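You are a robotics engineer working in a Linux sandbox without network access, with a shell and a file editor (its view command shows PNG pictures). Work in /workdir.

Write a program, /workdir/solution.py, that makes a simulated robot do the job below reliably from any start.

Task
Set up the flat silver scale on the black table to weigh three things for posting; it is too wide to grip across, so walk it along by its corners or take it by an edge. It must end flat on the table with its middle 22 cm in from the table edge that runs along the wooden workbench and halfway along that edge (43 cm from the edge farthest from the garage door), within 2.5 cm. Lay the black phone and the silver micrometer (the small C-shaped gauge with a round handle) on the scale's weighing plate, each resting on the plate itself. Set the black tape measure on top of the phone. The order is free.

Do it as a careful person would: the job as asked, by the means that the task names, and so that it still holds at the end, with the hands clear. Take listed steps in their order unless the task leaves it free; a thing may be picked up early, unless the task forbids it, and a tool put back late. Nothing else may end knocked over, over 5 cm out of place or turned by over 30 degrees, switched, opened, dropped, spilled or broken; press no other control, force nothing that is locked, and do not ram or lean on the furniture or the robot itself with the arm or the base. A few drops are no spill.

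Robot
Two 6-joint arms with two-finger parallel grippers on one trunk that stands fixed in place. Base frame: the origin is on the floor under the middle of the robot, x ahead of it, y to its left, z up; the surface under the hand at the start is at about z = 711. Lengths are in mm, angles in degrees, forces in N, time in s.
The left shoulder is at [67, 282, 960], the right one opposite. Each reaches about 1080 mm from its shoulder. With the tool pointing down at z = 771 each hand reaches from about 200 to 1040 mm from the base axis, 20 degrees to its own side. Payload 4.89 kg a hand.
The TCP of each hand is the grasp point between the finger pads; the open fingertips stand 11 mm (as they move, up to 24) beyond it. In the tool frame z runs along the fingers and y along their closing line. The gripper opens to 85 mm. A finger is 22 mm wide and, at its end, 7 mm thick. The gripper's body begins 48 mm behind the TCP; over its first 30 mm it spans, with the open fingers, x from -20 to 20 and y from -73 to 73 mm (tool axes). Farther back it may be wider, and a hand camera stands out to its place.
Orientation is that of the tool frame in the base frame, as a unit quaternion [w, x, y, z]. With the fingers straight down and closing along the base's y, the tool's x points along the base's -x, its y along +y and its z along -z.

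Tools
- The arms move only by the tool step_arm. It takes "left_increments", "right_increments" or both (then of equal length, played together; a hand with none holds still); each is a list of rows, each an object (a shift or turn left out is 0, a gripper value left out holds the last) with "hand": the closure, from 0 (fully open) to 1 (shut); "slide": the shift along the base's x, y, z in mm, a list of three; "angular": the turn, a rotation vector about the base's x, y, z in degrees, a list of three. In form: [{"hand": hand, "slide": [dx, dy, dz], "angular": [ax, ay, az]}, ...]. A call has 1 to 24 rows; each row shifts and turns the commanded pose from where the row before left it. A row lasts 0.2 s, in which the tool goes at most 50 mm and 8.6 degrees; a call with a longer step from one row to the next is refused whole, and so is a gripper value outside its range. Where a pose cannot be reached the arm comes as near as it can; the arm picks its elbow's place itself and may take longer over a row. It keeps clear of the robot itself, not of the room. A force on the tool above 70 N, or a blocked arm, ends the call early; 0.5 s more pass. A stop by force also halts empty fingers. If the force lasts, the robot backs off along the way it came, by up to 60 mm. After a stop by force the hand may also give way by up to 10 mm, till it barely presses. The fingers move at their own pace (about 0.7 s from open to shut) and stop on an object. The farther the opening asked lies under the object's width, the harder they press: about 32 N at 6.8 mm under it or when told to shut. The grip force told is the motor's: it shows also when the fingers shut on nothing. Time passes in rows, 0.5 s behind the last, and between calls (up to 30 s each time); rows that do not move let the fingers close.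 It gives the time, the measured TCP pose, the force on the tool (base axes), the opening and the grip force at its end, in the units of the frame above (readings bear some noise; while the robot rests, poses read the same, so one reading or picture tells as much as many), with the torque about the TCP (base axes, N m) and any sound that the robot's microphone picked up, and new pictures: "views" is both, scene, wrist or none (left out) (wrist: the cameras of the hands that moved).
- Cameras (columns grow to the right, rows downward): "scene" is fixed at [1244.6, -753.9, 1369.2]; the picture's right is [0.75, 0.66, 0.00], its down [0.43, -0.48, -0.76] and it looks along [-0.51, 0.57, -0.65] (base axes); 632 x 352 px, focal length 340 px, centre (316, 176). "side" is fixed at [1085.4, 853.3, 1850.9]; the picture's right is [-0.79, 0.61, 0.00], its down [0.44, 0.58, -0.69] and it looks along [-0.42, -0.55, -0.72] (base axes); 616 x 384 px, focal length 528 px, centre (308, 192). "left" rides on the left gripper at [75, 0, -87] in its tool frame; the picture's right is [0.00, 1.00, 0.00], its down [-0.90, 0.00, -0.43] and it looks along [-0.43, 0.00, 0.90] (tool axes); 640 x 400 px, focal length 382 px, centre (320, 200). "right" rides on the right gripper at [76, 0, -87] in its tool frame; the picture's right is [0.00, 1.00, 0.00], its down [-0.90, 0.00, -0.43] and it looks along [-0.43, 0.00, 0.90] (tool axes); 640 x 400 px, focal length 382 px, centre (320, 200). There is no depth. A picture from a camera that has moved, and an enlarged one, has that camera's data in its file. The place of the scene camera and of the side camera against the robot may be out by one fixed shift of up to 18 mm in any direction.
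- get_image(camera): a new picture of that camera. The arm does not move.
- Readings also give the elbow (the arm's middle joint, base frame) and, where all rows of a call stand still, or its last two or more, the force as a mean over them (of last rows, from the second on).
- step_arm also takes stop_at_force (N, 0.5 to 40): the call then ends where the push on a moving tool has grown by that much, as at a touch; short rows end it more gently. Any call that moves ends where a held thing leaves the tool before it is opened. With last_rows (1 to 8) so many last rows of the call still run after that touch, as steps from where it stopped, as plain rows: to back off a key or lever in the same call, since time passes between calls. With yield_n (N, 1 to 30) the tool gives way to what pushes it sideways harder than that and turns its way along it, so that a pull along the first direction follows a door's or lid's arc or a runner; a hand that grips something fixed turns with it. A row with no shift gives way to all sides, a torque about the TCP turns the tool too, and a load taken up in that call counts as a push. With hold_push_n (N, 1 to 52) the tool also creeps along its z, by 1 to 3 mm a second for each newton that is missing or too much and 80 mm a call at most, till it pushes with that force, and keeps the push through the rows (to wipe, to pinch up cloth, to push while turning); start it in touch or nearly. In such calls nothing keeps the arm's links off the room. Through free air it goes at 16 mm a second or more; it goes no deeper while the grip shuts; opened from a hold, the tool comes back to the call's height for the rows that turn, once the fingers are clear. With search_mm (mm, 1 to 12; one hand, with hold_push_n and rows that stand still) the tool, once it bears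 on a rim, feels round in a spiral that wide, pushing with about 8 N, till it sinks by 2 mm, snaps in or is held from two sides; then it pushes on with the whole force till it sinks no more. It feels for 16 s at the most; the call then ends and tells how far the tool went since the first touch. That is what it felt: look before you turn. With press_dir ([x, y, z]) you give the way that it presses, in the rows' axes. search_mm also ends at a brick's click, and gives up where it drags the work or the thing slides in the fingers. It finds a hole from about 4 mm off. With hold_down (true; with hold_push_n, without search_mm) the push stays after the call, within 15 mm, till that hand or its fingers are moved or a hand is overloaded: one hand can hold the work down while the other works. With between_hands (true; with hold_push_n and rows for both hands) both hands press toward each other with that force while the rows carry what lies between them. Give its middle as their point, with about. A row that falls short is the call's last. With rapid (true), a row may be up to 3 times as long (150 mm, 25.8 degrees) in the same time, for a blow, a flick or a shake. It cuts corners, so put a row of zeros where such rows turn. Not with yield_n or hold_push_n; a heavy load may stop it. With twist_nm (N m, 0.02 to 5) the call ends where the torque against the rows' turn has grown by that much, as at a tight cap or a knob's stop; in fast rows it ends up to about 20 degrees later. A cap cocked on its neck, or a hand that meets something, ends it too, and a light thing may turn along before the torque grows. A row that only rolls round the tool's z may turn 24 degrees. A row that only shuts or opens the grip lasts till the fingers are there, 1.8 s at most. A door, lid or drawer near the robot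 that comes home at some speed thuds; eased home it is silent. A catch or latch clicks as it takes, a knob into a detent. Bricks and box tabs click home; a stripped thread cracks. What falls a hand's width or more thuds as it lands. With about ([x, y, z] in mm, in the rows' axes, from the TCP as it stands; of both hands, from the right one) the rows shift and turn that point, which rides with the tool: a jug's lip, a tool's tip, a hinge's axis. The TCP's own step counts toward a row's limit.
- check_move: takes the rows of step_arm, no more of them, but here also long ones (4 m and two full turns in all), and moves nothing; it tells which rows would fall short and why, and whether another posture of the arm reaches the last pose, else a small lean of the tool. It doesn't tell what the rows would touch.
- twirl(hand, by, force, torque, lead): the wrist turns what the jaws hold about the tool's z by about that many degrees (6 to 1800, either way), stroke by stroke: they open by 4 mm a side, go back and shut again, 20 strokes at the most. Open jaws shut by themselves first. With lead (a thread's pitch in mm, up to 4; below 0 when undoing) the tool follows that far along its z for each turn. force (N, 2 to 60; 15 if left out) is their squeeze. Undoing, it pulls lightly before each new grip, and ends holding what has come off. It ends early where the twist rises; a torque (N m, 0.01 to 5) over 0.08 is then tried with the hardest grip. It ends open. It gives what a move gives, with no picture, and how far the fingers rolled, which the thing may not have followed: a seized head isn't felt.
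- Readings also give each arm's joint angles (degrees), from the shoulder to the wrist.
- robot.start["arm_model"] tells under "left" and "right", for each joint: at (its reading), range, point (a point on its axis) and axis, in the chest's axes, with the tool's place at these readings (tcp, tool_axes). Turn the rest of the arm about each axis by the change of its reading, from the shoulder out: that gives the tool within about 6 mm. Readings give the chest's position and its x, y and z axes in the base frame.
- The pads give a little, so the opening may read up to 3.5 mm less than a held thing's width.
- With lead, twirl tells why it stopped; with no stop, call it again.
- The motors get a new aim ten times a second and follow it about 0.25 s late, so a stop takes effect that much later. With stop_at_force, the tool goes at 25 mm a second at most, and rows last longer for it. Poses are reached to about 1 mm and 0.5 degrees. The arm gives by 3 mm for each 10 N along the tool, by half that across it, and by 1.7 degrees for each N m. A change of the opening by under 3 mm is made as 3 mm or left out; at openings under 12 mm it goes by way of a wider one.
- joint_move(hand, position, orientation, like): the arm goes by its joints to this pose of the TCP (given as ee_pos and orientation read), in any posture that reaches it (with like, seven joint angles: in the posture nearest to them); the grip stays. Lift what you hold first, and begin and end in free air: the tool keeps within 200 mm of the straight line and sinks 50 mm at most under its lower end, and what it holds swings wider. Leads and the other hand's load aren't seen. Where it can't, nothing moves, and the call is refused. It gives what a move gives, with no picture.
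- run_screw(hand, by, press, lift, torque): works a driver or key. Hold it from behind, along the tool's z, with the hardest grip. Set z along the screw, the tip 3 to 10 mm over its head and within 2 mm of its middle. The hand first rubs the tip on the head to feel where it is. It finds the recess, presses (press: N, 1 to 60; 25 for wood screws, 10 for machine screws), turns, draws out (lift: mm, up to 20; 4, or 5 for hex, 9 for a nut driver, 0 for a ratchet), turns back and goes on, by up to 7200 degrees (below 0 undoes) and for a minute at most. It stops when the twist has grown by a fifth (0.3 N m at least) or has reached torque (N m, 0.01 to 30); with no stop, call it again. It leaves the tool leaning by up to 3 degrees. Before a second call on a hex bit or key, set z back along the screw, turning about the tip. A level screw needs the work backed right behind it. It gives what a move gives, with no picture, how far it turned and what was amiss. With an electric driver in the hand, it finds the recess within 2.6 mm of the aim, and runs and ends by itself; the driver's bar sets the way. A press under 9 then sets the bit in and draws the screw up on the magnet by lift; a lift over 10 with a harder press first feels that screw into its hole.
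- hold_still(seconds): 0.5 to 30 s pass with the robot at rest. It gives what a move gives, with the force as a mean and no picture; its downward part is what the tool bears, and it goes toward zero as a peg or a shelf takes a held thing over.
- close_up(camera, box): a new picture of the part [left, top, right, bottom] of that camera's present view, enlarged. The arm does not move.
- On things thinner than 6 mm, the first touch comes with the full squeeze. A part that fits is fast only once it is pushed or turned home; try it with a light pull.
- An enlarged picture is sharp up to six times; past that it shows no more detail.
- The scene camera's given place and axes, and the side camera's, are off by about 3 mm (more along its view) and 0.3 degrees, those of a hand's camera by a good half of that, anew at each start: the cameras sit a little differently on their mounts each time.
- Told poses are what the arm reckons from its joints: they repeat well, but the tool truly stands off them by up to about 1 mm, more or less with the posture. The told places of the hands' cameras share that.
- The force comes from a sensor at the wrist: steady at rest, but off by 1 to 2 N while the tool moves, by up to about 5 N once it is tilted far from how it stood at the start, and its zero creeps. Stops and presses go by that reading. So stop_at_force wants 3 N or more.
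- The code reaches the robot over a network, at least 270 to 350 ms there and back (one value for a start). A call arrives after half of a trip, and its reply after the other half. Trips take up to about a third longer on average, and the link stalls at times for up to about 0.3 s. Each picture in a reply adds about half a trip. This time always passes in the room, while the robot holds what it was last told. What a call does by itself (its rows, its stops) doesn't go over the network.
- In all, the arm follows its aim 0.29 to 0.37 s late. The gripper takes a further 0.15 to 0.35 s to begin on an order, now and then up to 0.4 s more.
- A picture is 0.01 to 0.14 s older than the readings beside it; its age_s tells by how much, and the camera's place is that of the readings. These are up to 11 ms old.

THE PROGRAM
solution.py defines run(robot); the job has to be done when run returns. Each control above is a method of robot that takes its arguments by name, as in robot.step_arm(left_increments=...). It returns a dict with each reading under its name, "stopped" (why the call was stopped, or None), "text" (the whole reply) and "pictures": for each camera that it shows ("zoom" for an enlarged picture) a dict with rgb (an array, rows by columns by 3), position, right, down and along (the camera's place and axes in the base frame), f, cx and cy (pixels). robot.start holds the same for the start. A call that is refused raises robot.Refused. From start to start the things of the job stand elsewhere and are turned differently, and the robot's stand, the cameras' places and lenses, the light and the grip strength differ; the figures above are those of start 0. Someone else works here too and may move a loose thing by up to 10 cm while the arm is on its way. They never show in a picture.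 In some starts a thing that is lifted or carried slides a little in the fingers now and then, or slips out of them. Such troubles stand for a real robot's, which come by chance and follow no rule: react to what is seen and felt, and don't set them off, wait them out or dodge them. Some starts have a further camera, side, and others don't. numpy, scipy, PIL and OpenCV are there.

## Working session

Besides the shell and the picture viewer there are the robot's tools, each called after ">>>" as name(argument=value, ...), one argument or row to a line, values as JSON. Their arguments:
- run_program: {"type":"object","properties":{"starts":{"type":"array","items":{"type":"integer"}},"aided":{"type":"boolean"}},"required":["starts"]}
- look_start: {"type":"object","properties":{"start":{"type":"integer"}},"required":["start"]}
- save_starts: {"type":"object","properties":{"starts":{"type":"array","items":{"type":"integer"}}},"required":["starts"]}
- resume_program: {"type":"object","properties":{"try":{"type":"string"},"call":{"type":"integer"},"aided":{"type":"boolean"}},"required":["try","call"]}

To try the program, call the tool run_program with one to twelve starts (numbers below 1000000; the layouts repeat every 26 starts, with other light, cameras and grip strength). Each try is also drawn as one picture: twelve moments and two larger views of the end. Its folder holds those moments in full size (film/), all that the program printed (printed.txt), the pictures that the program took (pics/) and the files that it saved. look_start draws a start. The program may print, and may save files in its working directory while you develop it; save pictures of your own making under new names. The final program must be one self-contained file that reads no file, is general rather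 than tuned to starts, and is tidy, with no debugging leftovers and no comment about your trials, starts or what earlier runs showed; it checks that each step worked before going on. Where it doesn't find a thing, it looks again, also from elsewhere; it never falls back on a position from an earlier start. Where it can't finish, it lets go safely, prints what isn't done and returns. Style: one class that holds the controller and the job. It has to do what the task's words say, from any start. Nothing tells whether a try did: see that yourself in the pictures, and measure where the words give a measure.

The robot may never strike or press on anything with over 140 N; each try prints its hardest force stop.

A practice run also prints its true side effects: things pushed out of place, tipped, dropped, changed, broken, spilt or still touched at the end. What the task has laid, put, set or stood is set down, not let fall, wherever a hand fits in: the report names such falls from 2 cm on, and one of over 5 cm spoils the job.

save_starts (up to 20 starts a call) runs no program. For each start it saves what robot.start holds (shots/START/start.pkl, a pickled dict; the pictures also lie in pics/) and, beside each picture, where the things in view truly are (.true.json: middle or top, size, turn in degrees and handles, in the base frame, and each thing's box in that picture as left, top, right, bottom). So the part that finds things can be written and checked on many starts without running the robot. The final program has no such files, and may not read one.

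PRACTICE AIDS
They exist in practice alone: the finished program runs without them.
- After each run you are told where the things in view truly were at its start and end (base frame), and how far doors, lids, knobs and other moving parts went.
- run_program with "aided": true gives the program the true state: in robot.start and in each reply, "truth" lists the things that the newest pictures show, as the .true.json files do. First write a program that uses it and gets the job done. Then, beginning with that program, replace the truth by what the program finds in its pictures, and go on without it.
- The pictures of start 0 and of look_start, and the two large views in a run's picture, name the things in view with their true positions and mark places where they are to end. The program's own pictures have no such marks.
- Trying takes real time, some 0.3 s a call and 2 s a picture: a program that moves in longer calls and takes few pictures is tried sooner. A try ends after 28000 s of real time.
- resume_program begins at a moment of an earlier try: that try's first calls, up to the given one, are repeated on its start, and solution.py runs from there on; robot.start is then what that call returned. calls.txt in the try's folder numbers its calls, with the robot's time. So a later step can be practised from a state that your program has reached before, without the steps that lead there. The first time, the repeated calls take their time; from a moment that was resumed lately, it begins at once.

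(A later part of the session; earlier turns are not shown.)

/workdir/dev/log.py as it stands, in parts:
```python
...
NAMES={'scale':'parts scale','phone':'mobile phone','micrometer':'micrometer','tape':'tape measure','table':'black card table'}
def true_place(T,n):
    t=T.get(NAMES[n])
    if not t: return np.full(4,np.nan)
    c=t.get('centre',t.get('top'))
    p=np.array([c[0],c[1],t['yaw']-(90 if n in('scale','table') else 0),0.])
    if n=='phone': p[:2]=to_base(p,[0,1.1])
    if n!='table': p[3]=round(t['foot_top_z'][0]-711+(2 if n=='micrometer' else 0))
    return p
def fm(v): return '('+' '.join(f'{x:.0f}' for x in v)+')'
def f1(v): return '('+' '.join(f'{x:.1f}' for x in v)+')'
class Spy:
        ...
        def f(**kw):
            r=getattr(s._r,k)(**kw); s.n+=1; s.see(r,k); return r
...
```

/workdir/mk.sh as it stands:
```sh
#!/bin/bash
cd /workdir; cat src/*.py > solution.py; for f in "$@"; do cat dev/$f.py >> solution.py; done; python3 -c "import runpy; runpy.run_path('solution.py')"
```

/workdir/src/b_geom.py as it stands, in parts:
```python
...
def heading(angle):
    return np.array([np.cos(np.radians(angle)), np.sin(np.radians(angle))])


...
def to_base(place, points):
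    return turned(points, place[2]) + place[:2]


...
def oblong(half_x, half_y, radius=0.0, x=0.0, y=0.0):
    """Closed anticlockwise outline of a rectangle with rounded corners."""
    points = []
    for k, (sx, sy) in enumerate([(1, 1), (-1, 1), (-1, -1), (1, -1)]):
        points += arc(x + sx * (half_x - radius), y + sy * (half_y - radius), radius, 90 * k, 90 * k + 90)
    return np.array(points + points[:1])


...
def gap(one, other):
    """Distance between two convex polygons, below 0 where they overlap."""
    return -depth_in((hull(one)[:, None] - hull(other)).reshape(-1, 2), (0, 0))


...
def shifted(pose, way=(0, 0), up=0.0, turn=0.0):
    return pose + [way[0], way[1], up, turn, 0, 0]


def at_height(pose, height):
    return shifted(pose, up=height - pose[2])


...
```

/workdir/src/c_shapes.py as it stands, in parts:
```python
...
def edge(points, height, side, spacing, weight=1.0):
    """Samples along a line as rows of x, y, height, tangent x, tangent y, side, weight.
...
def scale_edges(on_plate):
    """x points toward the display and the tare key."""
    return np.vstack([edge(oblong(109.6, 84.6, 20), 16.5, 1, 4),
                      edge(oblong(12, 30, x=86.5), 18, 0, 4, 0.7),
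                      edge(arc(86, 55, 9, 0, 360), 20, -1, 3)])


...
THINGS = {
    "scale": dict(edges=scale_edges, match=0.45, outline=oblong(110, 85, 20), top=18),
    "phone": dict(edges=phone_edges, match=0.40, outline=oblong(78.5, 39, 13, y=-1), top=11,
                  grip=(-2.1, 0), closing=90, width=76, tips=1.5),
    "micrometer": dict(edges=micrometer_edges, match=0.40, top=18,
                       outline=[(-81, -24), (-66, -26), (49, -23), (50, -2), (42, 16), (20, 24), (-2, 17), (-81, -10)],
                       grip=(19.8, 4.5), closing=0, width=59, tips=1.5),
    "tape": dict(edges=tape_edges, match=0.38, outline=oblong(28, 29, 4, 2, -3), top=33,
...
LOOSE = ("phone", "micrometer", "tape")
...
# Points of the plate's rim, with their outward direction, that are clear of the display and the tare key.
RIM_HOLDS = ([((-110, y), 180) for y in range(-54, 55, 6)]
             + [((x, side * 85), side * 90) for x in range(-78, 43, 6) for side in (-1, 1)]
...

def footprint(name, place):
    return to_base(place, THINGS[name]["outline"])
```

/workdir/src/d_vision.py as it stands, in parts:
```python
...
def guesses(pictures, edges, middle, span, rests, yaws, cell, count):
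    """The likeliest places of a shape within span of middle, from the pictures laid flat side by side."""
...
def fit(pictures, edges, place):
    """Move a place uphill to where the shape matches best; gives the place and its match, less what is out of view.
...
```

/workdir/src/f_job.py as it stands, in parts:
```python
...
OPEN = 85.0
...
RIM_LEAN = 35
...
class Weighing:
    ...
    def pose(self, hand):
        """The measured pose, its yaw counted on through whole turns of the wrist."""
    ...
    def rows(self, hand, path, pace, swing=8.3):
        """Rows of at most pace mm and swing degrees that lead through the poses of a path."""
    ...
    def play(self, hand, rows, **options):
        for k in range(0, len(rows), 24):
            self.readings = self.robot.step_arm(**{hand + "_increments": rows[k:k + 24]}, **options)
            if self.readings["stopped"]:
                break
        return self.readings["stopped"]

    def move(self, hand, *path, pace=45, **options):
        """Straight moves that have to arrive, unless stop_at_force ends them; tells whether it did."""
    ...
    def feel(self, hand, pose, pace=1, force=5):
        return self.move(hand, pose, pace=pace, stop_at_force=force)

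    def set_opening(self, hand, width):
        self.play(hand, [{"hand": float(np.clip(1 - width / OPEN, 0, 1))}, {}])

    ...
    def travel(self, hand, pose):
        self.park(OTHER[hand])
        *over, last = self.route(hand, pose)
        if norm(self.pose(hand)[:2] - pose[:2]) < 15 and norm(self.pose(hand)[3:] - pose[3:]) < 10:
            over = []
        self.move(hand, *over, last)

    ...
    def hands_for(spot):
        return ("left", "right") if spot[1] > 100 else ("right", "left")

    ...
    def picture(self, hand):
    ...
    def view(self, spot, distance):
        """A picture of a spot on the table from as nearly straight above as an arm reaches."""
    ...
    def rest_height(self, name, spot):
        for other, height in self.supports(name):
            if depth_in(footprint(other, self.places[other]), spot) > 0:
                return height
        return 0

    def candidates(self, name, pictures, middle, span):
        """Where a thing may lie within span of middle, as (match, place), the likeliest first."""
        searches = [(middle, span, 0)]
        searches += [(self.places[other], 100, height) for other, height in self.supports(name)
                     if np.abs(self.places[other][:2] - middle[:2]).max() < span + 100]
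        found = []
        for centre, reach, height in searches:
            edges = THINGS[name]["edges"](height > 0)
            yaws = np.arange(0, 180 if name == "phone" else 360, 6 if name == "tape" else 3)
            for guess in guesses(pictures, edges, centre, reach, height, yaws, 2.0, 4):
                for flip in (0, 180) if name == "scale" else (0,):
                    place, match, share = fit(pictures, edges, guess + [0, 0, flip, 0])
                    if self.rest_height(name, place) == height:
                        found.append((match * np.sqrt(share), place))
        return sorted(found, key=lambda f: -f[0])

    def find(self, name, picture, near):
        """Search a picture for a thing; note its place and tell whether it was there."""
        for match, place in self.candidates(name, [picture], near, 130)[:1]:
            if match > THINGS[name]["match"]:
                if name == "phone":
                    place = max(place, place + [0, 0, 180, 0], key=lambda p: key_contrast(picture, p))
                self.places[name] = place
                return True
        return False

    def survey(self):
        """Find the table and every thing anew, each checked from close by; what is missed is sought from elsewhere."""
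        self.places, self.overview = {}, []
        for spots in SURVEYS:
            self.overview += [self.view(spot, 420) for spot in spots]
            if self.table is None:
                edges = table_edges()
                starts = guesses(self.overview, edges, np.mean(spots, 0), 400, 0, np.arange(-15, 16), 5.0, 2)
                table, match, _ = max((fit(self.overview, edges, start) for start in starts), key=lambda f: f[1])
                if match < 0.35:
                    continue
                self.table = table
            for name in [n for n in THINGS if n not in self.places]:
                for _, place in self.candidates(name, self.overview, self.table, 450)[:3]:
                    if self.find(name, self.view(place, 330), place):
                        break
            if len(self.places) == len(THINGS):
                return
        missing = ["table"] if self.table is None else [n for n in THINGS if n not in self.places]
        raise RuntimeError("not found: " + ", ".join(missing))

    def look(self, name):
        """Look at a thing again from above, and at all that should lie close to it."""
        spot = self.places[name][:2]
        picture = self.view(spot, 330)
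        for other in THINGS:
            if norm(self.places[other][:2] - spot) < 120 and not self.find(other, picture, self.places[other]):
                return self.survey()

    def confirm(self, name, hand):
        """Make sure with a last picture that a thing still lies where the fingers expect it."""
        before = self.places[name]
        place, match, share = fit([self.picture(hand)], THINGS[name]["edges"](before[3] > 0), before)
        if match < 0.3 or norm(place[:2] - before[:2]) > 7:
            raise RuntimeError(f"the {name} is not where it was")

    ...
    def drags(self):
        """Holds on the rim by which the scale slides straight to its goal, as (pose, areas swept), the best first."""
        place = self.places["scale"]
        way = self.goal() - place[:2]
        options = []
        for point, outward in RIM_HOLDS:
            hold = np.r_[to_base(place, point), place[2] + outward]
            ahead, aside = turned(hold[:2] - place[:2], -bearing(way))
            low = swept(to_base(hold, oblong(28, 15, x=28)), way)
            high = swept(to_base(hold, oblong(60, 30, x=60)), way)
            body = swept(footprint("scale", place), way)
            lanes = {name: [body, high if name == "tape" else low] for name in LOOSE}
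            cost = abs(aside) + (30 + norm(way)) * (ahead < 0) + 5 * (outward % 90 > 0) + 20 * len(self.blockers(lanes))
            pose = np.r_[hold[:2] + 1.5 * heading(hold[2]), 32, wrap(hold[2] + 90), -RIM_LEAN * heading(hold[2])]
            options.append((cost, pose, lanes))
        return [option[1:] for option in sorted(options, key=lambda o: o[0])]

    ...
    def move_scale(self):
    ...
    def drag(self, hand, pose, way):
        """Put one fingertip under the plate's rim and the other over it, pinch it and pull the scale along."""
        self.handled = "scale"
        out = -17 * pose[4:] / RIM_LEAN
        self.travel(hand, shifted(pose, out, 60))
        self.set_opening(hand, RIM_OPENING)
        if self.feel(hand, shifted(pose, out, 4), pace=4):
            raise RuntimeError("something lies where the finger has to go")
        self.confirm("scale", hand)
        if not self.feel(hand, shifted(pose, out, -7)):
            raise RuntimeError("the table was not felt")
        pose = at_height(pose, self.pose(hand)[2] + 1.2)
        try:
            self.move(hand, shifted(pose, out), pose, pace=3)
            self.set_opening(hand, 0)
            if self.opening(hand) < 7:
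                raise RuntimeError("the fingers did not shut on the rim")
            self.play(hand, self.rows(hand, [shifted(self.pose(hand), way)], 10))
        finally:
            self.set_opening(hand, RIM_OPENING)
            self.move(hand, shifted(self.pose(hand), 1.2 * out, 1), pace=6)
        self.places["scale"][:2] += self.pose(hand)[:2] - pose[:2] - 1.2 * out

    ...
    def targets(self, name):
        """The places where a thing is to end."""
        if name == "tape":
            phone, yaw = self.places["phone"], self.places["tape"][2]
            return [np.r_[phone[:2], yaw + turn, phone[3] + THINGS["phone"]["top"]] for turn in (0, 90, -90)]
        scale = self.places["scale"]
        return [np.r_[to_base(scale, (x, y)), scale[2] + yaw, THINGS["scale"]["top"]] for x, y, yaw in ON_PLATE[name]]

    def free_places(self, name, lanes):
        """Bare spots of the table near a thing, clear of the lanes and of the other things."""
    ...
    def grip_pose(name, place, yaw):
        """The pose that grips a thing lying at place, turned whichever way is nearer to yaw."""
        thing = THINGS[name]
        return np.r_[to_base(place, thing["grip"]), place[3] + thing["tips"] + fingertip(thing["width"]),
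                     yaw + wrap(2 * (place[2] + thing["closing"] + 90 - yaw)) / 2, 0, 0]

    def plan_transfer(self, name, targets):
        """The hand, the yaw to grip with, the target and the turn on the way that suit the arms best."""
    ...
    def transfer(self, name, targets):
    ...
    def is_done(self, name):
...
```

```bash
cd /workdir; python3 - <<'E'
s=open('src/c_shapes.py').read()
old=s[s.index('RIM_HOLDS = ('):s.index('def footprint')]
s=s.replace(old,'''RIM_HOLDS = ([((-110, y), 180) for y in range(-60, 61, 6)]
             + [((x, side * 85), side * 90) for x in range(-84, 43, 6) for side in (-1, 1)]
             + [((110, y), 0) for y in range(-60, 19, 6)])


''')
s=s.replace("""    return np.vstack([edge(oblong(109.6, 84.6, 20), 16.5, 1, 4),
""","""    return np.vstack([edge(oblong(109.6, 84.6, 20), 16.5, 0, 4),
""")
s=s.replace("grip=(19.8, 4.5), closing=0, width=59, tips=1.5","grip=(19.8, 4.5), closing=0, width=59, tips=2.3")
open('src/c_shapes.py','w').write(s)
s=open('src/f_job.py').read()
s=s.replace(" + 5 * (outward % 90 > 0)","").replace("hold[:2] + 1.5 * heading","hold[:2] + 4 * heading").replace("self.pose(hand)[2] + 1.2)","self.pose(hand)[2] + 2.4)")
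s=s.replace("out = -17 * pose[4:] / RIM_LEAN","out = -15 * pose[4:] / RIM_LEAN")
s=s.replace("""    def candidates(self, name, pictures, middle, span):""","""    def candidates(self, name, picture, middle, span):""")
s=s.replace("""guesses(pictures, edges, centre, reach, height, yaws, 2.0, 4):""","""guesses([picture], edges, centre, reach, height, yaws, 2.0, 4):""")
s=s.replace("""                    place, match, share = fit(pictures, edges, guess + [0, 0, flip, 0])
                    if self.rest_height(name, place) == height:
                        found.append((match * np.sqrt(share), place))""","""                    place, match = fit([picture], edges, guess + [0, 0, flip, 0])
                    if self.rest_height(name, place) == height and np.abs(place - self.table)[:2].max() < 430:
                        found.append((match, place))""")
s=s.replace("self.candidates(name, [picture], near, 130)","self.candidates(name, picture, near, 130)")
s=s.replace("""            self.overview += [self.view(spot, 420) for spot in spots]
""","""            pictures = [self.view(spot, 420) for spot in spots]
            self.overview += pictures
""")
s=s.replace("table, match, _ = max(","table, match = max(")
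s=s.replace("""                for _, place in self.candidates(name, self.overview, self.table, 450)[:3]:
""","""                found = [f for picture, spot in zip(pictures, spots) for f in self.candidates(name, picture, spot, 320)]
                for _, place in sorted(found, key=lambda f: -f[0])[:3]:
""")
s=s.replace("place, match, share = fit([self.picture(hand)]","place, match = fit([self.picture(hand)]")
open('src/f_job.py','w').write(s)
E
cat > dev/x4.py <<'E'

# drop experiment: let things go near the rim, look, press-and-draw them away
CRUTCH=True
class Drop(Logged):
    def truth(s,n):
        t=s.robot.T[NAMES[n]]; return true_place(s.robot.T,n),t.get('tilt',0)
    def snap(s,n,tag):
        tp,_=s.truth(n); p=s.view(tp[:2],330); s.shots[-1]['tag']=tag+':'+n
        for o in THINGS:
            q,_=s.truth(o); q[3]=0 if o=='scale' else s.rest_height(o,q); s.places[o]=q
        tp,tilt=s.truth(n); sc=s.places['scale']
        print(f'   {tag} #{len(s.shots)-1}',n,fm(tp),'tilt',tilt,'gap',round(gap(footprint(n,tp),footprint('scale',sc))),'scale',fm(sc)); return tp,tilt
    def drop(s,n,overlap):
        th=THINGS[n]; hand,yaw,target,turn=s.plan_transfer(n,s.targets(n)); place=s.places[n]
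        start=s.grip_pose(n,place,yaw); end=s.grip_pose(n,target,start[3]+turn); wide=min(OPEN,th['width']+12)
        s.travel(hand,shifted(start,up=45)); s.set_opening(hand,wide)
        if s.feel(hand,start,pace=3,force=6): print('   blocked'); s.move(hand,shifted(start,up=50)); return False
        s.set_opening(hand,th['width']-10); h=max(30,target[3]+12)
        s.move(hand,shifted(start,up=h-place[3]),pace=10)
        for u in np.arange(0,1,.02):
            p=place+u*np.r_[(target-place)[:2],turn,0]
            if gap(footprint(n,p),footprint('scale',s.places['scale']))<-overlap: break
        a=shifted(start,up=h-place[3]); b=shifted(end,up=h-target[3])
        s.play(hand,s.rows(hand,[a+u*(b-a)],20)); s.set_opening(hand,wide); s.move(hand,shifted(s.pose(hand),up=50)); return True
    def shove(s,n,tp):
        sc=footprint('scale',s.places['scale'])
        d,ang=min((next((d for d in range(0,200,5) if gap(footprint(n,tp)+d*heading(a),sc)>30),999),a) for a in range(0,360,15))
        c=to_base(tp,{'phone':(0,0),'micrometer':(19,15),'tape':(0,0)}[n])
        if n=='phone': c=c+15*heading(ang)
        hand=s.hands_for(c)[0]; pose=np.r_[c,100,0,0,0]; s.travel(hand,pose); s.set_opening(hand,0)
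        s.feel(hand,at_height(pose,24),pace=3,force=4); z=s.pose(hand)[2]
        st=s.play(hand,[{}]*3+s.rows(hand,[shifted(s.pose(hand),d*heading(ang))],5),hold_push_n=8)
        print('   shove',d,ang,'tips',round(z-24),'->',round(s.pose(hand)[2]-24),f1(s.readings[hand+'_ft_force']),st)
        s.move(hand,shifted(s.pose(hand),up=50))
    def run(s):
        rng=np.random.default_rng(int(abs(s.robot.start['right_ee_pos'][1])*10))
        for _ in range(6):
            if len(s.places)<4: s.survey()
            else: s.look(s.handled)
            if s.is_done('scale'): break
            s.move_scale()
        for n in LOOSE:
            for k in range(3):
                try:
                    ov=rng.uniform(3,{'phone':42,'micrometer':55,'tape':38}[n]); print('drop',n,round(ov))
                    s.drop(n,ov); tp,tilt=s.snap(n,'dropped')
                    for _ in range(2):
                        if tilt>4 or tp[3]<5 and gap(footprint(n,tp),footprint('scale',s.places['scale']))<20:
                            s.shove(n,tp); tp,tilt=s.snap(n,'shoved')
                    if tilt>4: return
                    if tp[3]>10: s.transfer(n,s.free_places(n,[])); s.snap(n,'aside')
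                except RuntimeError as e: print('ERR',e); s.snap(n,'err')
            for _ in range(3):
                try: s.transfer(n,s.targets(n))
                except RuntimeError as e: print('ERR',e)
                s.snap(n,'placed')
                if s.is_done(n): break
Logged=Drop
E
./mk.sh log x4
```

```text
(no output)
```

>>> run_program(
  starts=[4,5,6,10,16,17],
  aided=true,
)

```text
start 4: the program ran to its end; ended at 428 s after 227 calls; force stops 0; side effects: none; picture: runs/018_start4/film.png
truly, at the start (base frame, mm): parts scale middle [826.0, 144.0, 720.0], turned 90.0 degrees; black card table top [666.0, -16.0, 711.0], turned 90.0 degrees; mobile phone middle [733.0, -25.0, 716.0], turned -170.0 degrees; parts scale pan top [808.0, 144.0, 729.0], turned 90.0 degrees; micrometer middle [668.0, 345.0, 718.0], turned -5.0 degrees; tape measure middle [524.0, -80.0, 728.0], turned -163.0 degrees; micrometer ratchet middle [593.0, 335.0, 721.0], turned to 0.0 degrees (shut 0.0, open 360.0); tape hook middle [503.0, -61.0, 725.0], slid to -0.0 (shut 0.0, open 210.0); micrometer thimble middle [621.0, 332.0, 720.0], turned to 1441.2 degrees (shut 0.0, open 18000.0); tape lock slide middle [519.0, -52.0, 725.0], slid to 0.0 (shut 0.0, open 6.0); test supply middle [563.0, 590.0, 763.0], turned 90.0 degrees; micrometer spindle middle [669.0, 328.0, 718.0], slid to 2.0 (shut 0.0, open 25.0); yellow square head middle [388.0, -140.0, 721.0], slid to -0.0 (shut -20.0, open 301.0); square lock nut middle [379.0, -129.0, 724.0], turned to 180.0 degrees (shut 0.0, open 180.0); test supply power key middle [645.0, 626.0, 738.0], slid to -0.0 (shut 0.0, open 2.0); combination square middle [381.0, 10.0, 717.0], turned 76.0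 degrees
truly, at the end (base frame, mm): parts scale middle [671.0, 187.0, 720.0], turned 89.0 degrees; black card table top [666.0, -16.0, 711.0], turned 90.0 degrees; mobile phone middle [654.0, 82.0, 728.0], turned 179.0 degrees; parts scale pan top [653.0, 188.0, 729.0], turned 89.0 degrees; micrometer middle [671.0, 286.0, 728.0], turned 2.0 degrees; tape measure middle [524.0, -80.0, 728.0], turned -163.0 degrees; micrometer spindle middle [675.0, 271.0, 736.0], slid to 2.0 (shut 0.0, open 25.0); micrometer thimble middle [627.0, 270.0, 738.0], turned to 1455.9 degrees (shut 0.0, open 18000.0); parts scale tare button middle [758.0, 241.0, 730.0], slid to -0.0 (shut 0.0, open 2.0); micrometer ratchet middle [598.0, 269.0, 739.0], turned to 0.0 degrees (shut 0.0, open 360.0); phone volume key middle [682.0, 119.0, 740.0], slid to -0.0 (shut 0.0, open 1.0); phone power key middle [632.0, 120.0, 740.0], slid to -0.0 (shut 0.0, open 1.0); short bush bracket middle [377.0, -369.0, 780.0], turned to 0.0 degrees (shut 0.0, open 45.0); blue bleed nipple cap middle [627.0, -420.0, 788.0], turned 99.0 degrees; far sway bar arm middle [284.0, -494.0, 753.0], turned to -0.1 degrees (shut 0.0, open 25.0); red test probe middle [800.0, 547.0, 722.0], turned -90.0 degrees
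truly, parts that move: micrometer ratchet turns from 0 (shut) to 360 (open) degrees: 0 at the start, 0 to 0 on the way, 0 at the end; tape hook slides from 0 (shut) to 210 (open) mm: -0 at the start, -0 to -0 on the way, -0 at the end; micrometer thimble turns from 0 (shut) to 18000 (open) degrees: 1441.2 at the start, 1441.2 to 1457.1 on the way, 1455.9 at the end; tape lock slide slides from 0 (shut) to 6 (open) mm: 0 at the start, 0 to 0 on the way, 0 at the end; micrometer spindle slides from 0 (shut) to 25 (open) mm: 2 at the start, 2 to 2 on the way, 2 at the end; yellow square head slides from -20 (shut) to 301 (open) mm: -0 at the start, -0 to -0 on the way, -0 at the end; square lock nut turns from 0 (shut) to 180 (open) degrees: 180 at the start, 180 to 180 on the way, 180 at the end; test supply power key slides from 0 (shut) to 2 (open) mm: -0 at the start, -0 to -0 on the way, -0 at the end

start 5: the program ran to its end; ended at 241 s after 126 calls; force stops 0; side effects: none; picture: runs/018_start5/film.png
truly, at the start (base frame, mm): parts scale middle [884.0, 204.0, 720.0], turned 90.0 degrees; black card table top [666.0, -66.0, 711.0], turned 90.0 degrees; mobile phone middle [704.0, -78.0, 716.0], turned -40.0 degrees; parts scale pan top [866.0, 204.0, 729.0], turned 90.0 degrees; micrometer middle [370.0, 327.0, 718.0], turned 7.0 degrees; tape measure middle [550.0, -62.0, 728.0], turned 169.0 degrees; tape hook middle [540.0, -36.0, 725.0], slid to -0.0 (shut 0.0, open 210.0); tape lock slide middle [559.0, -35.0, 725.0], slid to 0.0 (shut 0.0, open 6.0); yellow square head middle [388.0, -190.0, 721.0], slid to -0.0 (shut -20.0, open 301.0); test supply middle [563.0, 540.0, 763.0], turned 90.0 degrees; phone volume key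 middle [657.0, -90.0, 717.0], slid to -0.0 (shut 0.0, open 1.0); phone power key middle [696.0, -122.0, 717.0], slid to -0.0 (shut 0.0, open 1.0); red test probe middle [800.0, 497.0, 722.0], turned -90.0 degrees; test supply power key middle [645.0, 576.0, 738.0], slid to -0.0 (shut 0.0, open 2.0); combination square middle [381.0, -40.0, 717.0], turned 76.0 degrees; short bush bracket middle [377.0, -419.0, 780.0], turned to 0.0 degrees (shut 0.0, open 45.0)
truly, at the end (base frame, mm): parts scale middle [670.0, 147.0, 720.0], turned 90.0 degrees; black card table top [666.0, -66.0, 711.0], turned 90.0 degrees; mobile phone middle [704.0, 23.0, 725.0], turned -1.0 degrees; parts scale pan top [652.0, 147.0, 729.0], turned 90.0 degrees; micrometer middle [370.0, 327.0, 718.0], turned 7.0 degrees; tape measure middle [550.0, -62.0, 728.0], turned 169.0 degrees; phone volume key middle [675.0, -15.0, 716.0], slid to -0.0 (shut 0.0, open 1.0); tape lock slide middle [559.0, -35.0, 725.0], slid to 0.0 (shut 0.0, open 6.0); tape hook middle [540.0, -36.0, 725.0], slid to -0.0 (shut 0.0, open 210.0); parts scale tare button middle [756.0, 202.0, 730.0], slid to -0.0 (shut 0.0, open 2.0); test supply plug middle [417.0, 670.0, 811.0], turned 90.0 degrees; test supply middle [563.0, 540.0, 763.0], turned 90.0 degrees; combination square middle [381.0, -40.0, 717.0], turned 76.0 degrees; caliper slider middle [953.0, -147.0, 719.0], slid to 55.0 (shut 0.0, open 150.0); dial caliper middle [971.0, -155.0, 714.0], turned 10.0 degrees; test supply power key middle [645.0, 576.0, 738.0], slid to -0.0 (shut 0.0, open 2.0)
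truly, parts that move: tape hook slides from 0 (shut) to 210 (open) mm: -0 at the start, -0 to -0 on the way, -0 at the end; tape lock slide slides from 0 (shut) to 6 (open) mm: 0 at the start, 0 to 0 on the way, 0 at the end; yellow square head slides from -20 (shut) to 301 (open) mm: -0 at the start, -0 to -0 on the way, -0 at the end; phone volume key slides from 0 (shut) to 1 (open) mm: -0 at the start, -0 to -0 on the way, -0 at the end; phone power key slides from 0 (shut) to 1 (open) mm: -0 at the start, -0 to -0 on the way, -0 at the end; test supply power key slides from 0 (shut) to 2 (open) mm: -0 at the start, -0 to -0 on the way, -0 at the end; short bush bracket turns from 0 (shut) to 45 (open) degrees: 0 at the start, 0 to 0 on the way, 0 at the end; far sway bar arm turns from 0 (shut) to 25 (open) degrees: -0.1 at the start, -0.1 to -0.1 on the way, -0.1 at the end

start 6: the program ran to its end; ended at 190 s after 101 calls; force stops 0; side effects: none; picture: runs/018_start6/film.png
truly, at the start (base frame, mm): parts scale middle [889.0, 172.0, 720.0], turned 90.0 degrees; black card table top [666.0, -66.0, 711.0], turned 90.0 degrees; mobile phone middle [736.0, -50.0, 716.0], turned -10.0 degrees; parts scale pan top [871.0, 172.0, 729.0], turned 90.0 degrees; micrometer middle [390.0, 237.0, 718.0], turned -90.0 degrees; tape measure middle [530.0, -148.0, 728.0], turned 139.0 degrees; tape lock slide middle [551.0, -129.0, 725.0], slid to 0.0 (shut 0.0, open 6.0); tape hook middle [535.0, -120.0, 725.0], slid to -0.0 (shut 0.0, open 210.0); test supply middle [563.0, 540.0, 763.0], turned 90.0 degrees; phone volume key middle [702.0, -84.0, 717.0], slid to -0.0 (shut 0.0, open 1.0); sway bar middle [818.0, -490.0, 757.0],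 turned 99.0 degrees; phone power key middle [751.0, -92.0, 717.0], slid to -0.0 (shut 0.0, open 1.0); loom connector middle [878.0, -320.0, 802.0], turned to -1.1 degrees (shut -15.0, open 60.0); yellow square head middle [388.0, -190.0, 721.0], slid to -0.0 (shut -20.0, open 301.0); micrometer ratchet middle [374.0, 311.0, 721.0], turned to 0.0 degrees (shut 0.0, open 360.0); micrometer thimble middle [373.0, 283.0, 720.0], turned to 1441.2 degrees (shut 0.0, open 18000.0)
truly, at the end (base frame, mm): parts scale middle [669.0, 140.0, 720.0], turned 90.0 degrees; black card table top [666.0, -66.0, 711.0], turned 90.0 degrees; mobile phone middle [681.0, 17.0, 725.0], turned 0.0 degrees; parts scale pan top [651.0, 140.0, 729.0], turned 90.0 degrees; micrometer middle [390.0, 237.0, 718.0], turned -90.0 degrees; tape measure middle [530.0, -148.0, 728.0], turned 139.0 degrees; phone power key middle [703.0, -21.0, 716.0], slid to -0.0 (shut 0.0, open 1.0); phone volume key middle [653.0, -22.0, 716.0], slid to -0.0 (shut 0.0, open 1.0); parts scale tare button middle [754.0, 195.0, 730.0], slid to -0.0 (shut 0.0, open 2.0); test supply plug middle [417.0, 670.0, 811.0], turned 90.0 degrees; tape lock slide middle [551.0, -129.0, 725.0], slid to 0.0 (shut 0.0, open 6.0); tape hook middle [535.0, -120.0, 725.0], slid to -0.0 (shut 0.0, open 210.0); test supply middle [563.0, 540.0, 763.0], turned 90.0 degrees; test supply cord middle [447.0, 643.0, 731.0]; caliper slider middle [953.0, -147.0, 719.0], slid to 55.0 (shut 0.0, open 150.0); dial caliper middle [971.0, -155.0, 714.0], turned 10.0 degrees
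truly, parts that move: tape lock slide slides from 0 (shut) to 6 (open) mm: 0 at the start, 0 to 0 on the way, 0 at the end; tape hook slides from 0 (shut) to 210 (open) mm: -0 at the start, -0 to -0 on the way, -0 at the end; phone volume key slides from 0 (shut) to 1 (open) mm: -0 at the start, -0 to -0 on the way, -0 at the end; phone power key slides from 0 (shut) to 1 (open) mm: -0 at the start, -0 to -0 on the way, -0 at the end; loom connector turns from -15 (shut) to 60 (open) degrees: -1.1 at the start, -1.1 to -1.1 on the way, -1.1 at the end; yellow square head slides from -20 (shut) to 301 (open) mm: -0 at the start, -0 to -0 on the way, -0 at the end; micrometer ratchet turns from 0 (shut) to 360 (open) degrees: 0 at the start, 0 to 0 on the way, 0 at the end; micrometer thimble turns from 0 (shut) to 18000 (open) degrees: 1441.2 at the start, 1441.2 to 1441.2 on the way, 1441.2 at the end

start 10: the program ran to its end; ended at 789 s after 432 calls; force stops 0; side effects: none; picture: runs/018_start10/film.png
truly, at the start (base frame, mm): parts scale middle [898.0, 229.0, 720.0], turned 90.0 degrees; black card table top [666.0, -66.0, 711.0], turned 90.0 degrees; mobile phone middle [731.0, -66.0, 716.0], turned 97.0 degrees; parts scale pan top [880.0, 229.0, 729.0], turned 90.0 degrees; micrometer middle [404.0, 226.0, 718.0], turned -3.0 degrees; tape measure middle [601.0, -109.0, 728.0], turned -154.0 degrees; test supply middle [563.0, 540.0, 763.0], turned 90.0 degrees; tape hook middle [577.0, -94.0, 725.0], slid to -0.0 (shut 0.0, open 210.0); tape lock slide middle [592.0, -83.0, 725.0], slid to 0.0 (shut 0.0, open 6.0); test supply power key middle [645.0, 576.0, 738.0], slid to -0.0 (shut 0.0, open 2.0); red test probe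 middle [800.0, 497.0, 722.0], turned -90.0 degrees; yellow square head middle [388.0, -190.0, 721.0], slid to -0.0 (shut -20.0, open 301.0); sway bar middle [818.0, -490.0, 757.0], turned 99.0 degrees; short bush bracket middle [377.0, -419.0, 780.0], turned to 0.0 degrees (shut 0.0, open 45.0); combination square middle [381.0, -40.0, 717.0], turned 76.0 degrees; two-core probe lead middle [732.0, 657.0, 714.0]
truly, at the end (base frame, mm): parts scale middle [668.0, 139.0, 720.0], turned 90.0 degrees; black card table top [666.0, -66.0, 711.0], turned 90.0 degrees; mobile phone middle [647.0, 107.0, 734.0], turned 180.0 degrees; parts scale pan top [650.0, 139.0, 729.0], turned 90.0 degrees; micrometer middle [542.0, 217.0, 723.0], turned 30.0 degrees; tape measure middle [647.0, 105.0, 756.0], turned 180.0 degrees; tape lock slide middle [650.0, 133.0, 754.0], slid to 0.0 (shut 0.0, open 6.0); tape hook middle [632.0, 129.0, 754.0], slid to -0.0 (shut 0.0, open 210.0); phone volume key middle [676.0, 146.0, 735.0], slid to -0.0 (shut 0.0, open 1.0); phone power key middle [626.0, 146.0, 735.0], slid to -0.0 (shut 0.0, open 1.0); parts scale tare button middle [754.0, 195.0, 730.0], slid to -0.0 (shut 0.0, open 2.0); micrometer spindle middle [551.0, 204.0, 731.0], slid to 1.9 (shut 0.0, open 25.0); micrometer thimble middle [510.0, 181.0, 723.0], turned to 1388.7 degrees (shut 0.0, open 18000.0); short bush bracket middle [377.0, -419.0, 780.0], turned to 0.0 degrees (shut 0.0, open 45.0); micrometer ratchet middle [485.0, 167.0, 718.0], turned to 0.9 degrees (shut 0.0, open 360.0); blue bleed nipple cap middle [627.0, -470.0, 788.0], turned 99.0 degrees
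truly, parts that move: tape hook slides from 0 (shut) to 210 (open) mm: -0 at the start, -0 to -0 on the way, -0 at the end; tape lock slide slides from 0 (shut) to 6 (open) mm: 0 at the start, 0 to 0 on the way, 0 at the end; test supply power key slides from 0 (shut) to 2 (open) mm: -0 at the start, -0 to -0 on the way, -0 at the end; yellow square head slides from -20 (shut) to 301 (open) mm: -0 at the start, -0 to -0 on the way, 0 at the end; short bush bracket turns from 0 (shut) to 45 (open) degrees: 0 at the start, 0 to 0 on the way, 0 at the end; far sway bar arm turns from 0 (shut) to 25 (open) degrees: -0.1 at the start, -0.1 to -0.1 on the way, -0.1 at the end; micrometer thimble turns from 0 (shut) to 18000 (open) degrees: 1441.2 at the start, 1388.6 to 1441.2 on the way, 1388.7 at the end; micrometer spindle slides from 0 (shut) to 25 (open) mm: 2 at the start, 1.9 to 2 on the way, 1.9 at the end

start 16: the program ran to its end; ended at 561 s after 296 calls; force stops 0; side effects: micrometer tipped; picture: runs/018_start16/film.png
truly, at the start (base frame, mm): parts scale middle [994.0, 179.0, 720.0], turned 90.0 degrees; black card table top [666.0, -16.0, 711.0], turned 90.0 degrees; mobile phone middle [637.0, -15.0, 716.0], turned 156.0 degrees; parts scale pan top [976.0, 179.0, 729.0], turned 90.0 degrees; micrometer middle [360.0, 343.0, 718.0], turned -44.0 degrees; tape measure middle [487.0, -108.0, 728.0], turned 175.0 degrees; loom connector middle [878.0, -270.0, 802.0], turned to -1.1 degrees (shut -15.0, open 60.0); sway bar middle [818.0, -440.0, 757.0], turned 99.0 degrees; phone volume key middle [679.0, 9.0, 717.0], slid to -0.0 (shut 0.0, open 1.0); loom tail middle [923.0, -323.0, 800.0], turned to 0.0 degrees (shut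 -50.0, open 50.0); phone power key middle [633.0, 30.0, 717.0], slid to -0.0 (shut 0.0, open 1.0); tape lock slide middle [493.0, -81.0, 725.0], slid to 0.0 (shut 0.0, open 6.0); caliper slider middle [953.0, -97.0, 719.0], slid to 55.0 (shut 0.0, open 150.0); test supply middle [563.0, 590.0, 763.0], turned 90.0 degrees; micrometer spindle middle [350.0, 329.0, 718.0], slid to 2.0 (shut 0.0, open 25.0); dial caliper middle [971.0, -105.0, 714.0], turned 10.0 degrees
truly, at the end (base frame, mm): parts scale middle [673.0, 189.0, 720.0], turned 90.0 degrees; black card table top [666.0, -16.0, 711.0], turned 90.0 degrees; mobile phone middle [656.0, 156.0, 734.0], turned 180.0 degrees; parts scale pan top [655.0, 189.0, 729.0], turned 90.0 degrees; micrometer middle [669.0, 305.0, 718.0], turned 5.0 degrees; tape measure middle [487.0, -108.0, 728.0], turned 175.0 degrees; micrometer spindle middle [671.0, 323.0, 718.0], slid to 2.0 (shut 0.0, open 25.0); parts scale tare button middle [759.0, 244.0, 730.0], slid to -0.0 (shut 0.0, open 2.0); micrometer thimble middle [623.0, 318.0, 720.0], turned to 1427.2 degrees (shut 0.0, open 18000.0); phone volume key middle [684.0, 195.0, 735.0], slid to -0.0 (shut 0.0, open 1.0); phone power key middle [634.0, 195.0, 735.0], slid to -0.0 (shut 0.0, open 1.0); micrometer ratchet middle [595.0, 316.0, 721.0], turned to 0.2 degrees (shut 0.0, open 360.0); short bush bracket middle [377.0, -369.0, 780.0], turned to 0.0 degrees (shut 0.0, open 45.0); red test probe middle [800.0, 547.0, 722.0], turned -90.0 degrees; blue bleed nipple cap middle [627.0, -420.0, 788.0], turned 99.0 degrees; far sway bar arm middle [284.0, -494.0, 753.0], turned to -0.1 degrees (shut 0.0, open 25.0)
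truly, parts that move: loom connector turns from -15 (shut) to 60 (open) degrees: -1.1 at the start, -1.1 to -1.1 on the way, -1.1 at the end; phone volume key slides from 0 (shut) to 1 (open) mm: -0 at the start, -0 to -0 on the way, -0 at the end; loom tail turns from -50 (shut) to 50 (open) degrees: 0 at the start, 0 to 0 on the way, 0 at the end; phone power key slides from 0 (shut) to 1 (open) mm: -0 at the start, -0 to -0 on the way, -0 at the end; tape lock slide slides from 0 (shut) to 6 (open) mm: 0 at the start, 0 to 0 on the way, 0 at the end; caliper slider slides from 0 (shut) to 150 (open) mm: 55 at the start, 55 to 55 on the way, 55 at the end; micrometer spindle slides from 0 (shut) to 25 (open) mm: 2 at the start, 2 to 2 on the way, 2 at the end; short bush bracket turns from 0 (shut) to 45 (open) degrees: 0 at the start, 0 to 0 on the way, 0 at the end

start 17: the program crashed; ended at 99 s after 52 calls; force stops 0; side effects: none; picture: runs/018_start17/film.png
truly, at the start (base frame, mm): parts scale middle [921.0, 158.0, 720.0], turned 90.0 degrees; black card table top [666.0, -66.0, 711.0], turned 90.0 degrees; mobile phone middle [703.0, -108.0, 716.0], turned -58.0 degrees; parts scale pan top [903.0, 158.0, 729.0], turned 90.0 degrees; micrometer middle [659.0, 325.0, 718.0], turned 9.0 degrees; tape measure middle [532.0, -64.0, 728.0], turned -84.0 degrees; test supply middle [563.0, 540.0, 763.0], turned 90.0 degrees; phone volume key middle [655.0, -105.0, 717.0], slid to -0.0 (shut 0.0, open 1.0); phone power key middle [681.0, -147.0, 717.0], slid to -0.0 (shut 0.0, open 1.0); micrometer spindle middle [664.0, 308.0, 718.0], slid to 2.0 (shut 0.0, open 25.0); micrometer thimble middle [617.0, 301.0, 720.0], turned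 to 1441.2 degrees (shut 0.0, open 18000.0); test supply power key middle [645.0, 576.0, 738.0], slid to -0.0 (shut 0.0, open 2.0); micrometer ratchet middle [589.0, 297.0, 721.0], turned to 0.0 degrees (shut 0.0, open 360.0); red test probe middle [800.0, 497.0, 722.0], turned -90.0 degrees; loom connector middle [878.0, -320.0, 802.0], turned to -1.1 degrees (shut -15.0, open 60.0); two-core probe lead middle [732.0, 658.0, 714.0]
truly, at the end (base frame, mm): parts scale middle [851.0, 147.0, 720.0], turned 91.0 degrees; black card table top [666.0, -66.0, 711.0], turned 90.0 degrees; mobile phone middle [703.0, -108.0, 716.0], turned -58.0 degrees; parts scale pan top [833.0, 147.0, 729.0], turned 91.0 degrees; micrometer middle [659.0, 325.0, 718.0], turned 9.0 degrees; tape measure middle [532.0, -64.0, 728.0], turned -84.0 degrees; parts scale tare button middle [936.0, 203.0, 730.0], slid to -0.0 (shut 0.0, open 2.0); micrometer spindle middle [664.0, 308.0, 718.0], slid to 2.0 (shut 0.0, open 25.0); micrometer thimble middle [617.0, 301.0, 720.0], turned to 1441.2 degrees (shut 0.0, open 18000.0); micrometer ratchet middle [589.0, 297.0, 721.0], turned to 0.0 degrees (shut 0.0, open 360.0); short bush bracket middle [377.0, -419.0, 780.0], turned to 0.0 degrees (shut 0.0, open 45.0); phone volume key middle [655.0, -105.0, 717.0], slid to -0.0 (shut 0.0, open 1.0); caliper slider middle [953.0, -146.0, 719.0], slid to 55.0 (shut 0.0, open 150.0); blue bleed nipple cap middle [627.0, -470.0, 788.0], turned 99.0 degrees; dial caliper middle [971.0, -154.0, 714.0], turned 10.0 degrees; red test probe middle [800.0, 497.0, 722.0], turned -90.0 degrees
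truly, parts that move: phone volume key slides from 0 (shut) to 1 (open) mm: -0 at the start, -0 to -0 on the way, -0 at the end; phone power key slides from 0 (shut) to 1 (open) mm: -0 at the start, -0 to -0 on the way, -0 at the end; micrometer spindle slides from 0 (shut) to 25 (open) mm: 2 at the start, 2 to 2 on the way, 2 at the end; micrometer thimble turns from 0 (shut) to 18000 (open) degrees: 1441.2 at the start, 1441.2 to 1441.2 on the way, 1441.2 at the end; test supply power key slides from 0 (shut) to 2 (open) mm: -0 at the start, -0 to -0 on the way, -0 at the end; micrometer ratchet turns from 0 (shut) to 360 (open) degrees: 0 at the start, 0 to 0 on the way, 0 at the end; loom connector turns from -15 (shut) to 60 (open) degrees: -1.1 at the start, -1.1 to -1.1 on the way, -1.1 at the end; short bush bracket turns from 0 (shut) to 45 (open) degrees: 0 at the start, 0 to 0 on the way, 0 at the end
Traceback (most recent call last):
  File "solution.py", line 816, in run
    try: j.run()
         ~~~~~^^
  File "solution.py", line 861, in run
    s.move_scale()
    ~~~~~~~~~~~~^^
  File "solution.py", line 553, in move_scale
    return self.drag(hand, pose, way)
           ~~~~~~~~~^^^^^^^^^^^^^^^^^
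  File "solution.py", line 804, in drag
    print(f'[{s.robot.n}] drag',hand,fm(pose),'way',fm(way)); return super().drag(hand,pose,way)
                                                                     ~~~~~~~~~~~~^^^^^^^^^^^^^^^
  File "solution.py", line 563, in drag
    raise RuntimeError("something lies where the finger has to go")
RuntimeError: something lies where the finger has to go
```

```bash
cd /workdir; for s in 4 5 6 10 16; do echo == $s; grep -E "^drop|dropped|shove|ERR|blocked|placed|aside|STOP|BAD|SOUND" runs/018_start$s/log.txt | grep -v MOVED | cut -c1-130; done
```

```text
== 4
drop phone 7
   dropped #11 phone (698 56 178 0) tilt 0 gap 4 scale (671 187 -1 0)
   shove 30 240 tips 10 -> 10 (1.6 3.6 9.0) None
ERR the right hand did not arrive: out of reach
drop phone 28
   dropped #13 phone (666 74 179 0) tilt 16 gap -12 scale (671 187 -1 0)
   shove 45 255 tips 17 -> 10 (0.2 1.9 4.8) None
   shoved #14 phone (663 50 -179 0) tilt 0 gap 10 scale (671 187 -1 0)
   shove 25 240 tips 10 -> 10 (2.7 3.3 7.9) None
   shoved #15 phone (652 29 -179 0) tilt 0 gap 31 scale (671 187 -1 0)
drop phone 30
   dropped #16 phone (654 84 179 0) tilt 19 gap -22 scale (671 187 -1 0)
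   shove 55 255 tips 18 -> -1 (0.9 6.5 11.4) None
ERR the right hand did not arrive: out of reach
  [156] #18 hover phone MISS 0.37 (649 86 178 0) err (-4.5 4.1 -1.4 0.0) BAD
ERR the phone is not where it was
   placed #19 phone (654 82 179 0) tilt 18 gap -20 scale (671 187 -1 0)
ERR a finger touched something on the way down to the phone
   placed #22 phone (654 82 179 0) tilt 18 gap -20 scale (671 187 -1 0)
ERR a finger touched something on the way down to the phone
   placed #24 phone (654 82 179 0) tilt 18 gap -20 scale (671 187 -1 0)
drop micrometer 34
   dropped #25 micrometer (669 261 -2 17) tilt 7 gap -36 scale (671 187 -1 0)
   shove 70 75 tips 27 -> 0 (-1.7 -4.5 8.3) None
   shoved #26 micrometer (671 286 1 -1) tilt 29 gap -14 scale (671 187 -1 0)
   shove 45 90 tips 15 -> 0 (-0.4 -4.7 8.0) None
   shoved #27 micrometer (671 286 2 -1) tilt 29 gap -15 scale (671 187 -1 0)
== 5
drop phone 4
   dropped #11 phone (678 12 -19 -1) tilt 9 gap -8 scale (670 147 0 0)
   shove 40 255 tips 10 -> 10 (0.6 2.3 10.3) None
   shoved #12 phone (747 -37 -8 0) tilt 0 gap 52 scale (670 147 0 0)
drop phone 10
   dropped #13 phone (703 26 -2 0) tilt 13 gap -4 scale (670 147 0 0)
   shove 35 270 tips 17 -> 8 (-0.1 1.0 -0.3) None
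   shoved #14 phone (704 24 -1 0) tilt 14 gap -1 scale (670 147 0 0)
   shove 35 255 tips 17 -> 8 (-0.2 -0.4 0.0) None
   shoved #15 phone (704 24 -1 0) tilt 14 gap -1 scale (670 147 0 0)
== 6
drop phone 35
   dropped #11 phone (680 26 0 0) tilt 15 gap -9 scale (669 140 0 0)
   shove 40 270 tips 18 -> 7 (-0.8 -0.3 -0.7) None
   shoved #12 phone (681 18 0 0) tilt 14 gap -1 scale (669 140 0 0)
   shove 35 255 tips 17 -> 8 (-1.5 0.8 0.4) None
   shoved #13 phone (681 18 0 0) tilt 14 gap -1 scale (669 140 0 0)
== 10
drop phone 9
   dropped #11 phone (705 -18 121 -1) tilt 7 gap -11 scale (668 139 0 0)
   shove 45 255 tips 19 -> 10 (0.2 1.6 3.5) None
   shoved #12 phone (702 -33 121 0) tilt 0 gap 4 scale (668 139 0 0)
   shove 30 255 tips 10 -> 10 (-0.5 2.7 7.8) None
   shoved #13 phone (696 -52 124 0) tilt 0 gap 23 scale (668 139 0 0)
drop phone 8
   dropped #14 phone (685 -14 138 -1) tilt 7 gap -9 scale (668 139 0 0)
   shove 40 270 tips 18 -> 10 (-1.7 1.6 4.2) None
ERR the right hand did not arrive: out of reach
drop phone 21
   dropped #16 phone (677 2 151 -1) tilt 9 gap -16 scale (668 139 0 0)
   shove 50 255 tips 19 -> 10 (-1.2 2.0 4.3) None
   shoved #17 phone (670 -23 155 0) tilt 0 gap 12 scale (668 139 0 0)
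   shove 20 255 tips 10 -> 11 (1.4 3.2 5.4) None
   shoved #18 phone (666 -35 158 0) tilt 0 gap 27 scale (668 139 0 0)
  [175] STOP stopped in row 5 (right hand): the held thing left the tool; the commanded pose is now the
ERR the right hand did not arrive: stopped in row 5 (right hand): the held thing left the tool; the commanded pose is now the meas
   placed #22 phone (666 -34 159 0) tilt 0 gap 26 scale (668 139 0 0)
   placed #26 phone (647 106 180 18) tilt 0 gap -92 scale (668 139 0 0)
drop micrometer 15
   dropped #27 micrometer (530 204 7 6) tilt 8 gap -23 scale (668 139 0 0)
   shove 55 180 tips 27 -> 10 (1.7 -0.7 3.7) None
   shoved #28 micrometer (504 209 22 0) tilt 3 gap 0 scale (668 139 0 0)
   shove 30 180 tips 10 -> 10 (3.1 -1.7 4.7) None
   shoved #29 micrometer (476 209 23 0) tilt 3 gap 28 scale (668 139 0 0)
drop micrometer 12
  [245] STOP stopped in row 1 (left hand): the held thing left the tool; the commanded pose is now the 
   dropped #30 micrometer (480 204 34 0) tilt 2 gap 25 scale (668 139 0 0)
drop micrometer 38
   dropped #31 micrometer (549 194 21 4) tilt 13 gap -42 scale (668 139 0 0)
   shove 75 105 tips 27 -> 0 (1.6 -5.8 8.3) None
   shoved #32 micrometer (542 217 30 -11) tilt 28 gap -14 scale (668 139 0 0)
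   shove 45 120 tips 18 -> 0 (2.8 -6.0 9.6) None
ERR the left hand did not arrive: out of reach
  [292] #34 hover micrometer MISS 0.30 (542 217 32 0) err (-0.3 -0.4 2.4 11.0) BAD
ERR the micrometer is not where it was
   placed #35 micrometer (542 217 30 -11) tilt 28 gap -14 scale (668 139 0 0)
  [302] #36 hover micrometer MISS 0.30 (542 217 32 0) err (-0.4 -0.2 2.3 11.0) BAD
ERR the micrometer is not where it was
   placed #37 micrometer (542 217 30 -11) tilt 28 gap -14 scale (668 139 0 0)
  [312] #38 hover micrometer MISS 0.30 (542 216 32 0) err (-0.4 -0.6 2.3 11.0) BAD
ERR the micrometer is not where it was
   placed #39 micrometer (542 217 30 -11) tilt 28 gap -14 scale (668 139 0 0)
drop tape 36
   dropped #40 tape (638 23 -179 0) tilt 19 gap -1 scale (668 139 0 0)
   shove 35 255 tips 40 -> 32 (1.3 3.8 7.1) None
   shoved #41 tape (636 4 179 0) tilt 0 gap 18 scale (668 139 0 0)
   shove 15 240 tips 33 -> 33 (0.8 3.2 7.5) None
   shoved #42 tape (630 -9 179 0) tilt 0 gap 31 scale (668 139 0 0)
drop tape 5
   dropped #43 tape (637 23 -179 0) tilt 19 gap -1 scale (668 139 0 0)
   shove 35 255 tips 39 -> 32 (0.6 3.6 7.6) None
   shoved #44 tape (635 2 -178 0) tilt 0 gap 19 scale (668 139 0 0)
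   shove 15 240 tips 33 -> 33 (0.9 2.8 8.5) None
   shoved #45 tape (629 -11 -178 0) tilt 0 gap 32 scale (668 139 0 0)
drop tape 6
   dropped #46 tape (636 23 -179 0) tilt 19 gap -1 scale (668 139 0 0)
   shove 35 255 tips 40 -> 32 (0.0 3.9 6.8) None
   shoved #47 tape (634 2 -180 0) tilt 0 gap 20 scale (668 139 0 0)
   placed #51 tape (647 105 180 29) tilt 0 gap -83 scale (668 139 0 0)
== 16
drop phone 20
   dropped #11 phone (646 70 172 0) tilt 13 gap -15 scale (673 189 0 0)
   shove 45 270 tips 18 -> 7 (-0.7 0.3 1.0) None
   shoved #12 phone (646 59 174 0) tilt 12 gap -2 scale (673 189 0 0)
   shove 35 240 tips 17 -> 10 (-3.0 1.7 16.4) None
ERR the right hand did not arrive: out of reach
drop phone 41
   blocked
   dropped #14 phone (644 53 173 0) tilt 0 gap 3 scale (673 189 0 0)
   shove 30 240 tips 10 -> 10 (-1.1 2.5 8.6) None
   shoved #15 phone (631 32 177 0) tilt 0 gap 29 scale (673 189 0 0)
drop phone 10
   dropped #16 phone (638 69 180 0) tilt 14 gap -5 scale (673 189 0 0)
   shove 35 270 tips 17 -> 8 (-1.4 0.1 0.4) None
   shoved #17 phone (638 62 -179 0) tilt 0 gap 1 scale (673 189 0 0)
   shove 30 270 tips 10 -> 11 (0.1 2.6 4.1) None
   shoved #18 phone (638 40 -176 0) tilt 0 gap 20 scale (673 189 0 0)
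   placed #23 phone (656 155 180 18) tilt 0 gap -91 scale (673 189 0 0)
drop micrometer 53
   dropped #24 micrometer (633 248 -5 18) tilt 3 gap -53 scale (673 189 0 0)
   aside #29 micrometer (656 337 -5 0) tilt 3 gap 36 scale (673 189 0 0)
drop micrometer 54
   dropped #30 micrometer (669 243 0 18) tilt 3 gap -57 scale (673 189 0 0)
   aside #34 micrometer (646 331 0 0) tilt 3 gap 31 scale (673 189 0 0)
drop micrometer 27
   dropped #35 micrometer (660 274 1 13) tilt 12 gap -27 scale (673 189 0 0)
   shove 60 75 tips 17 -> 0 (-1.4 -4.9 9.1) None
   shoved #36 micrometer (665 289 -7 -21) tilt 90 gap -14 scale (673 189 0 0)
   shove 45 90 tips 11 -> 0 (0.1 -2.9 5.4) None
   shoved #37 micrometer (669 305 5 0) tilt 178 gap -1 scale (673 189 0 0)
```

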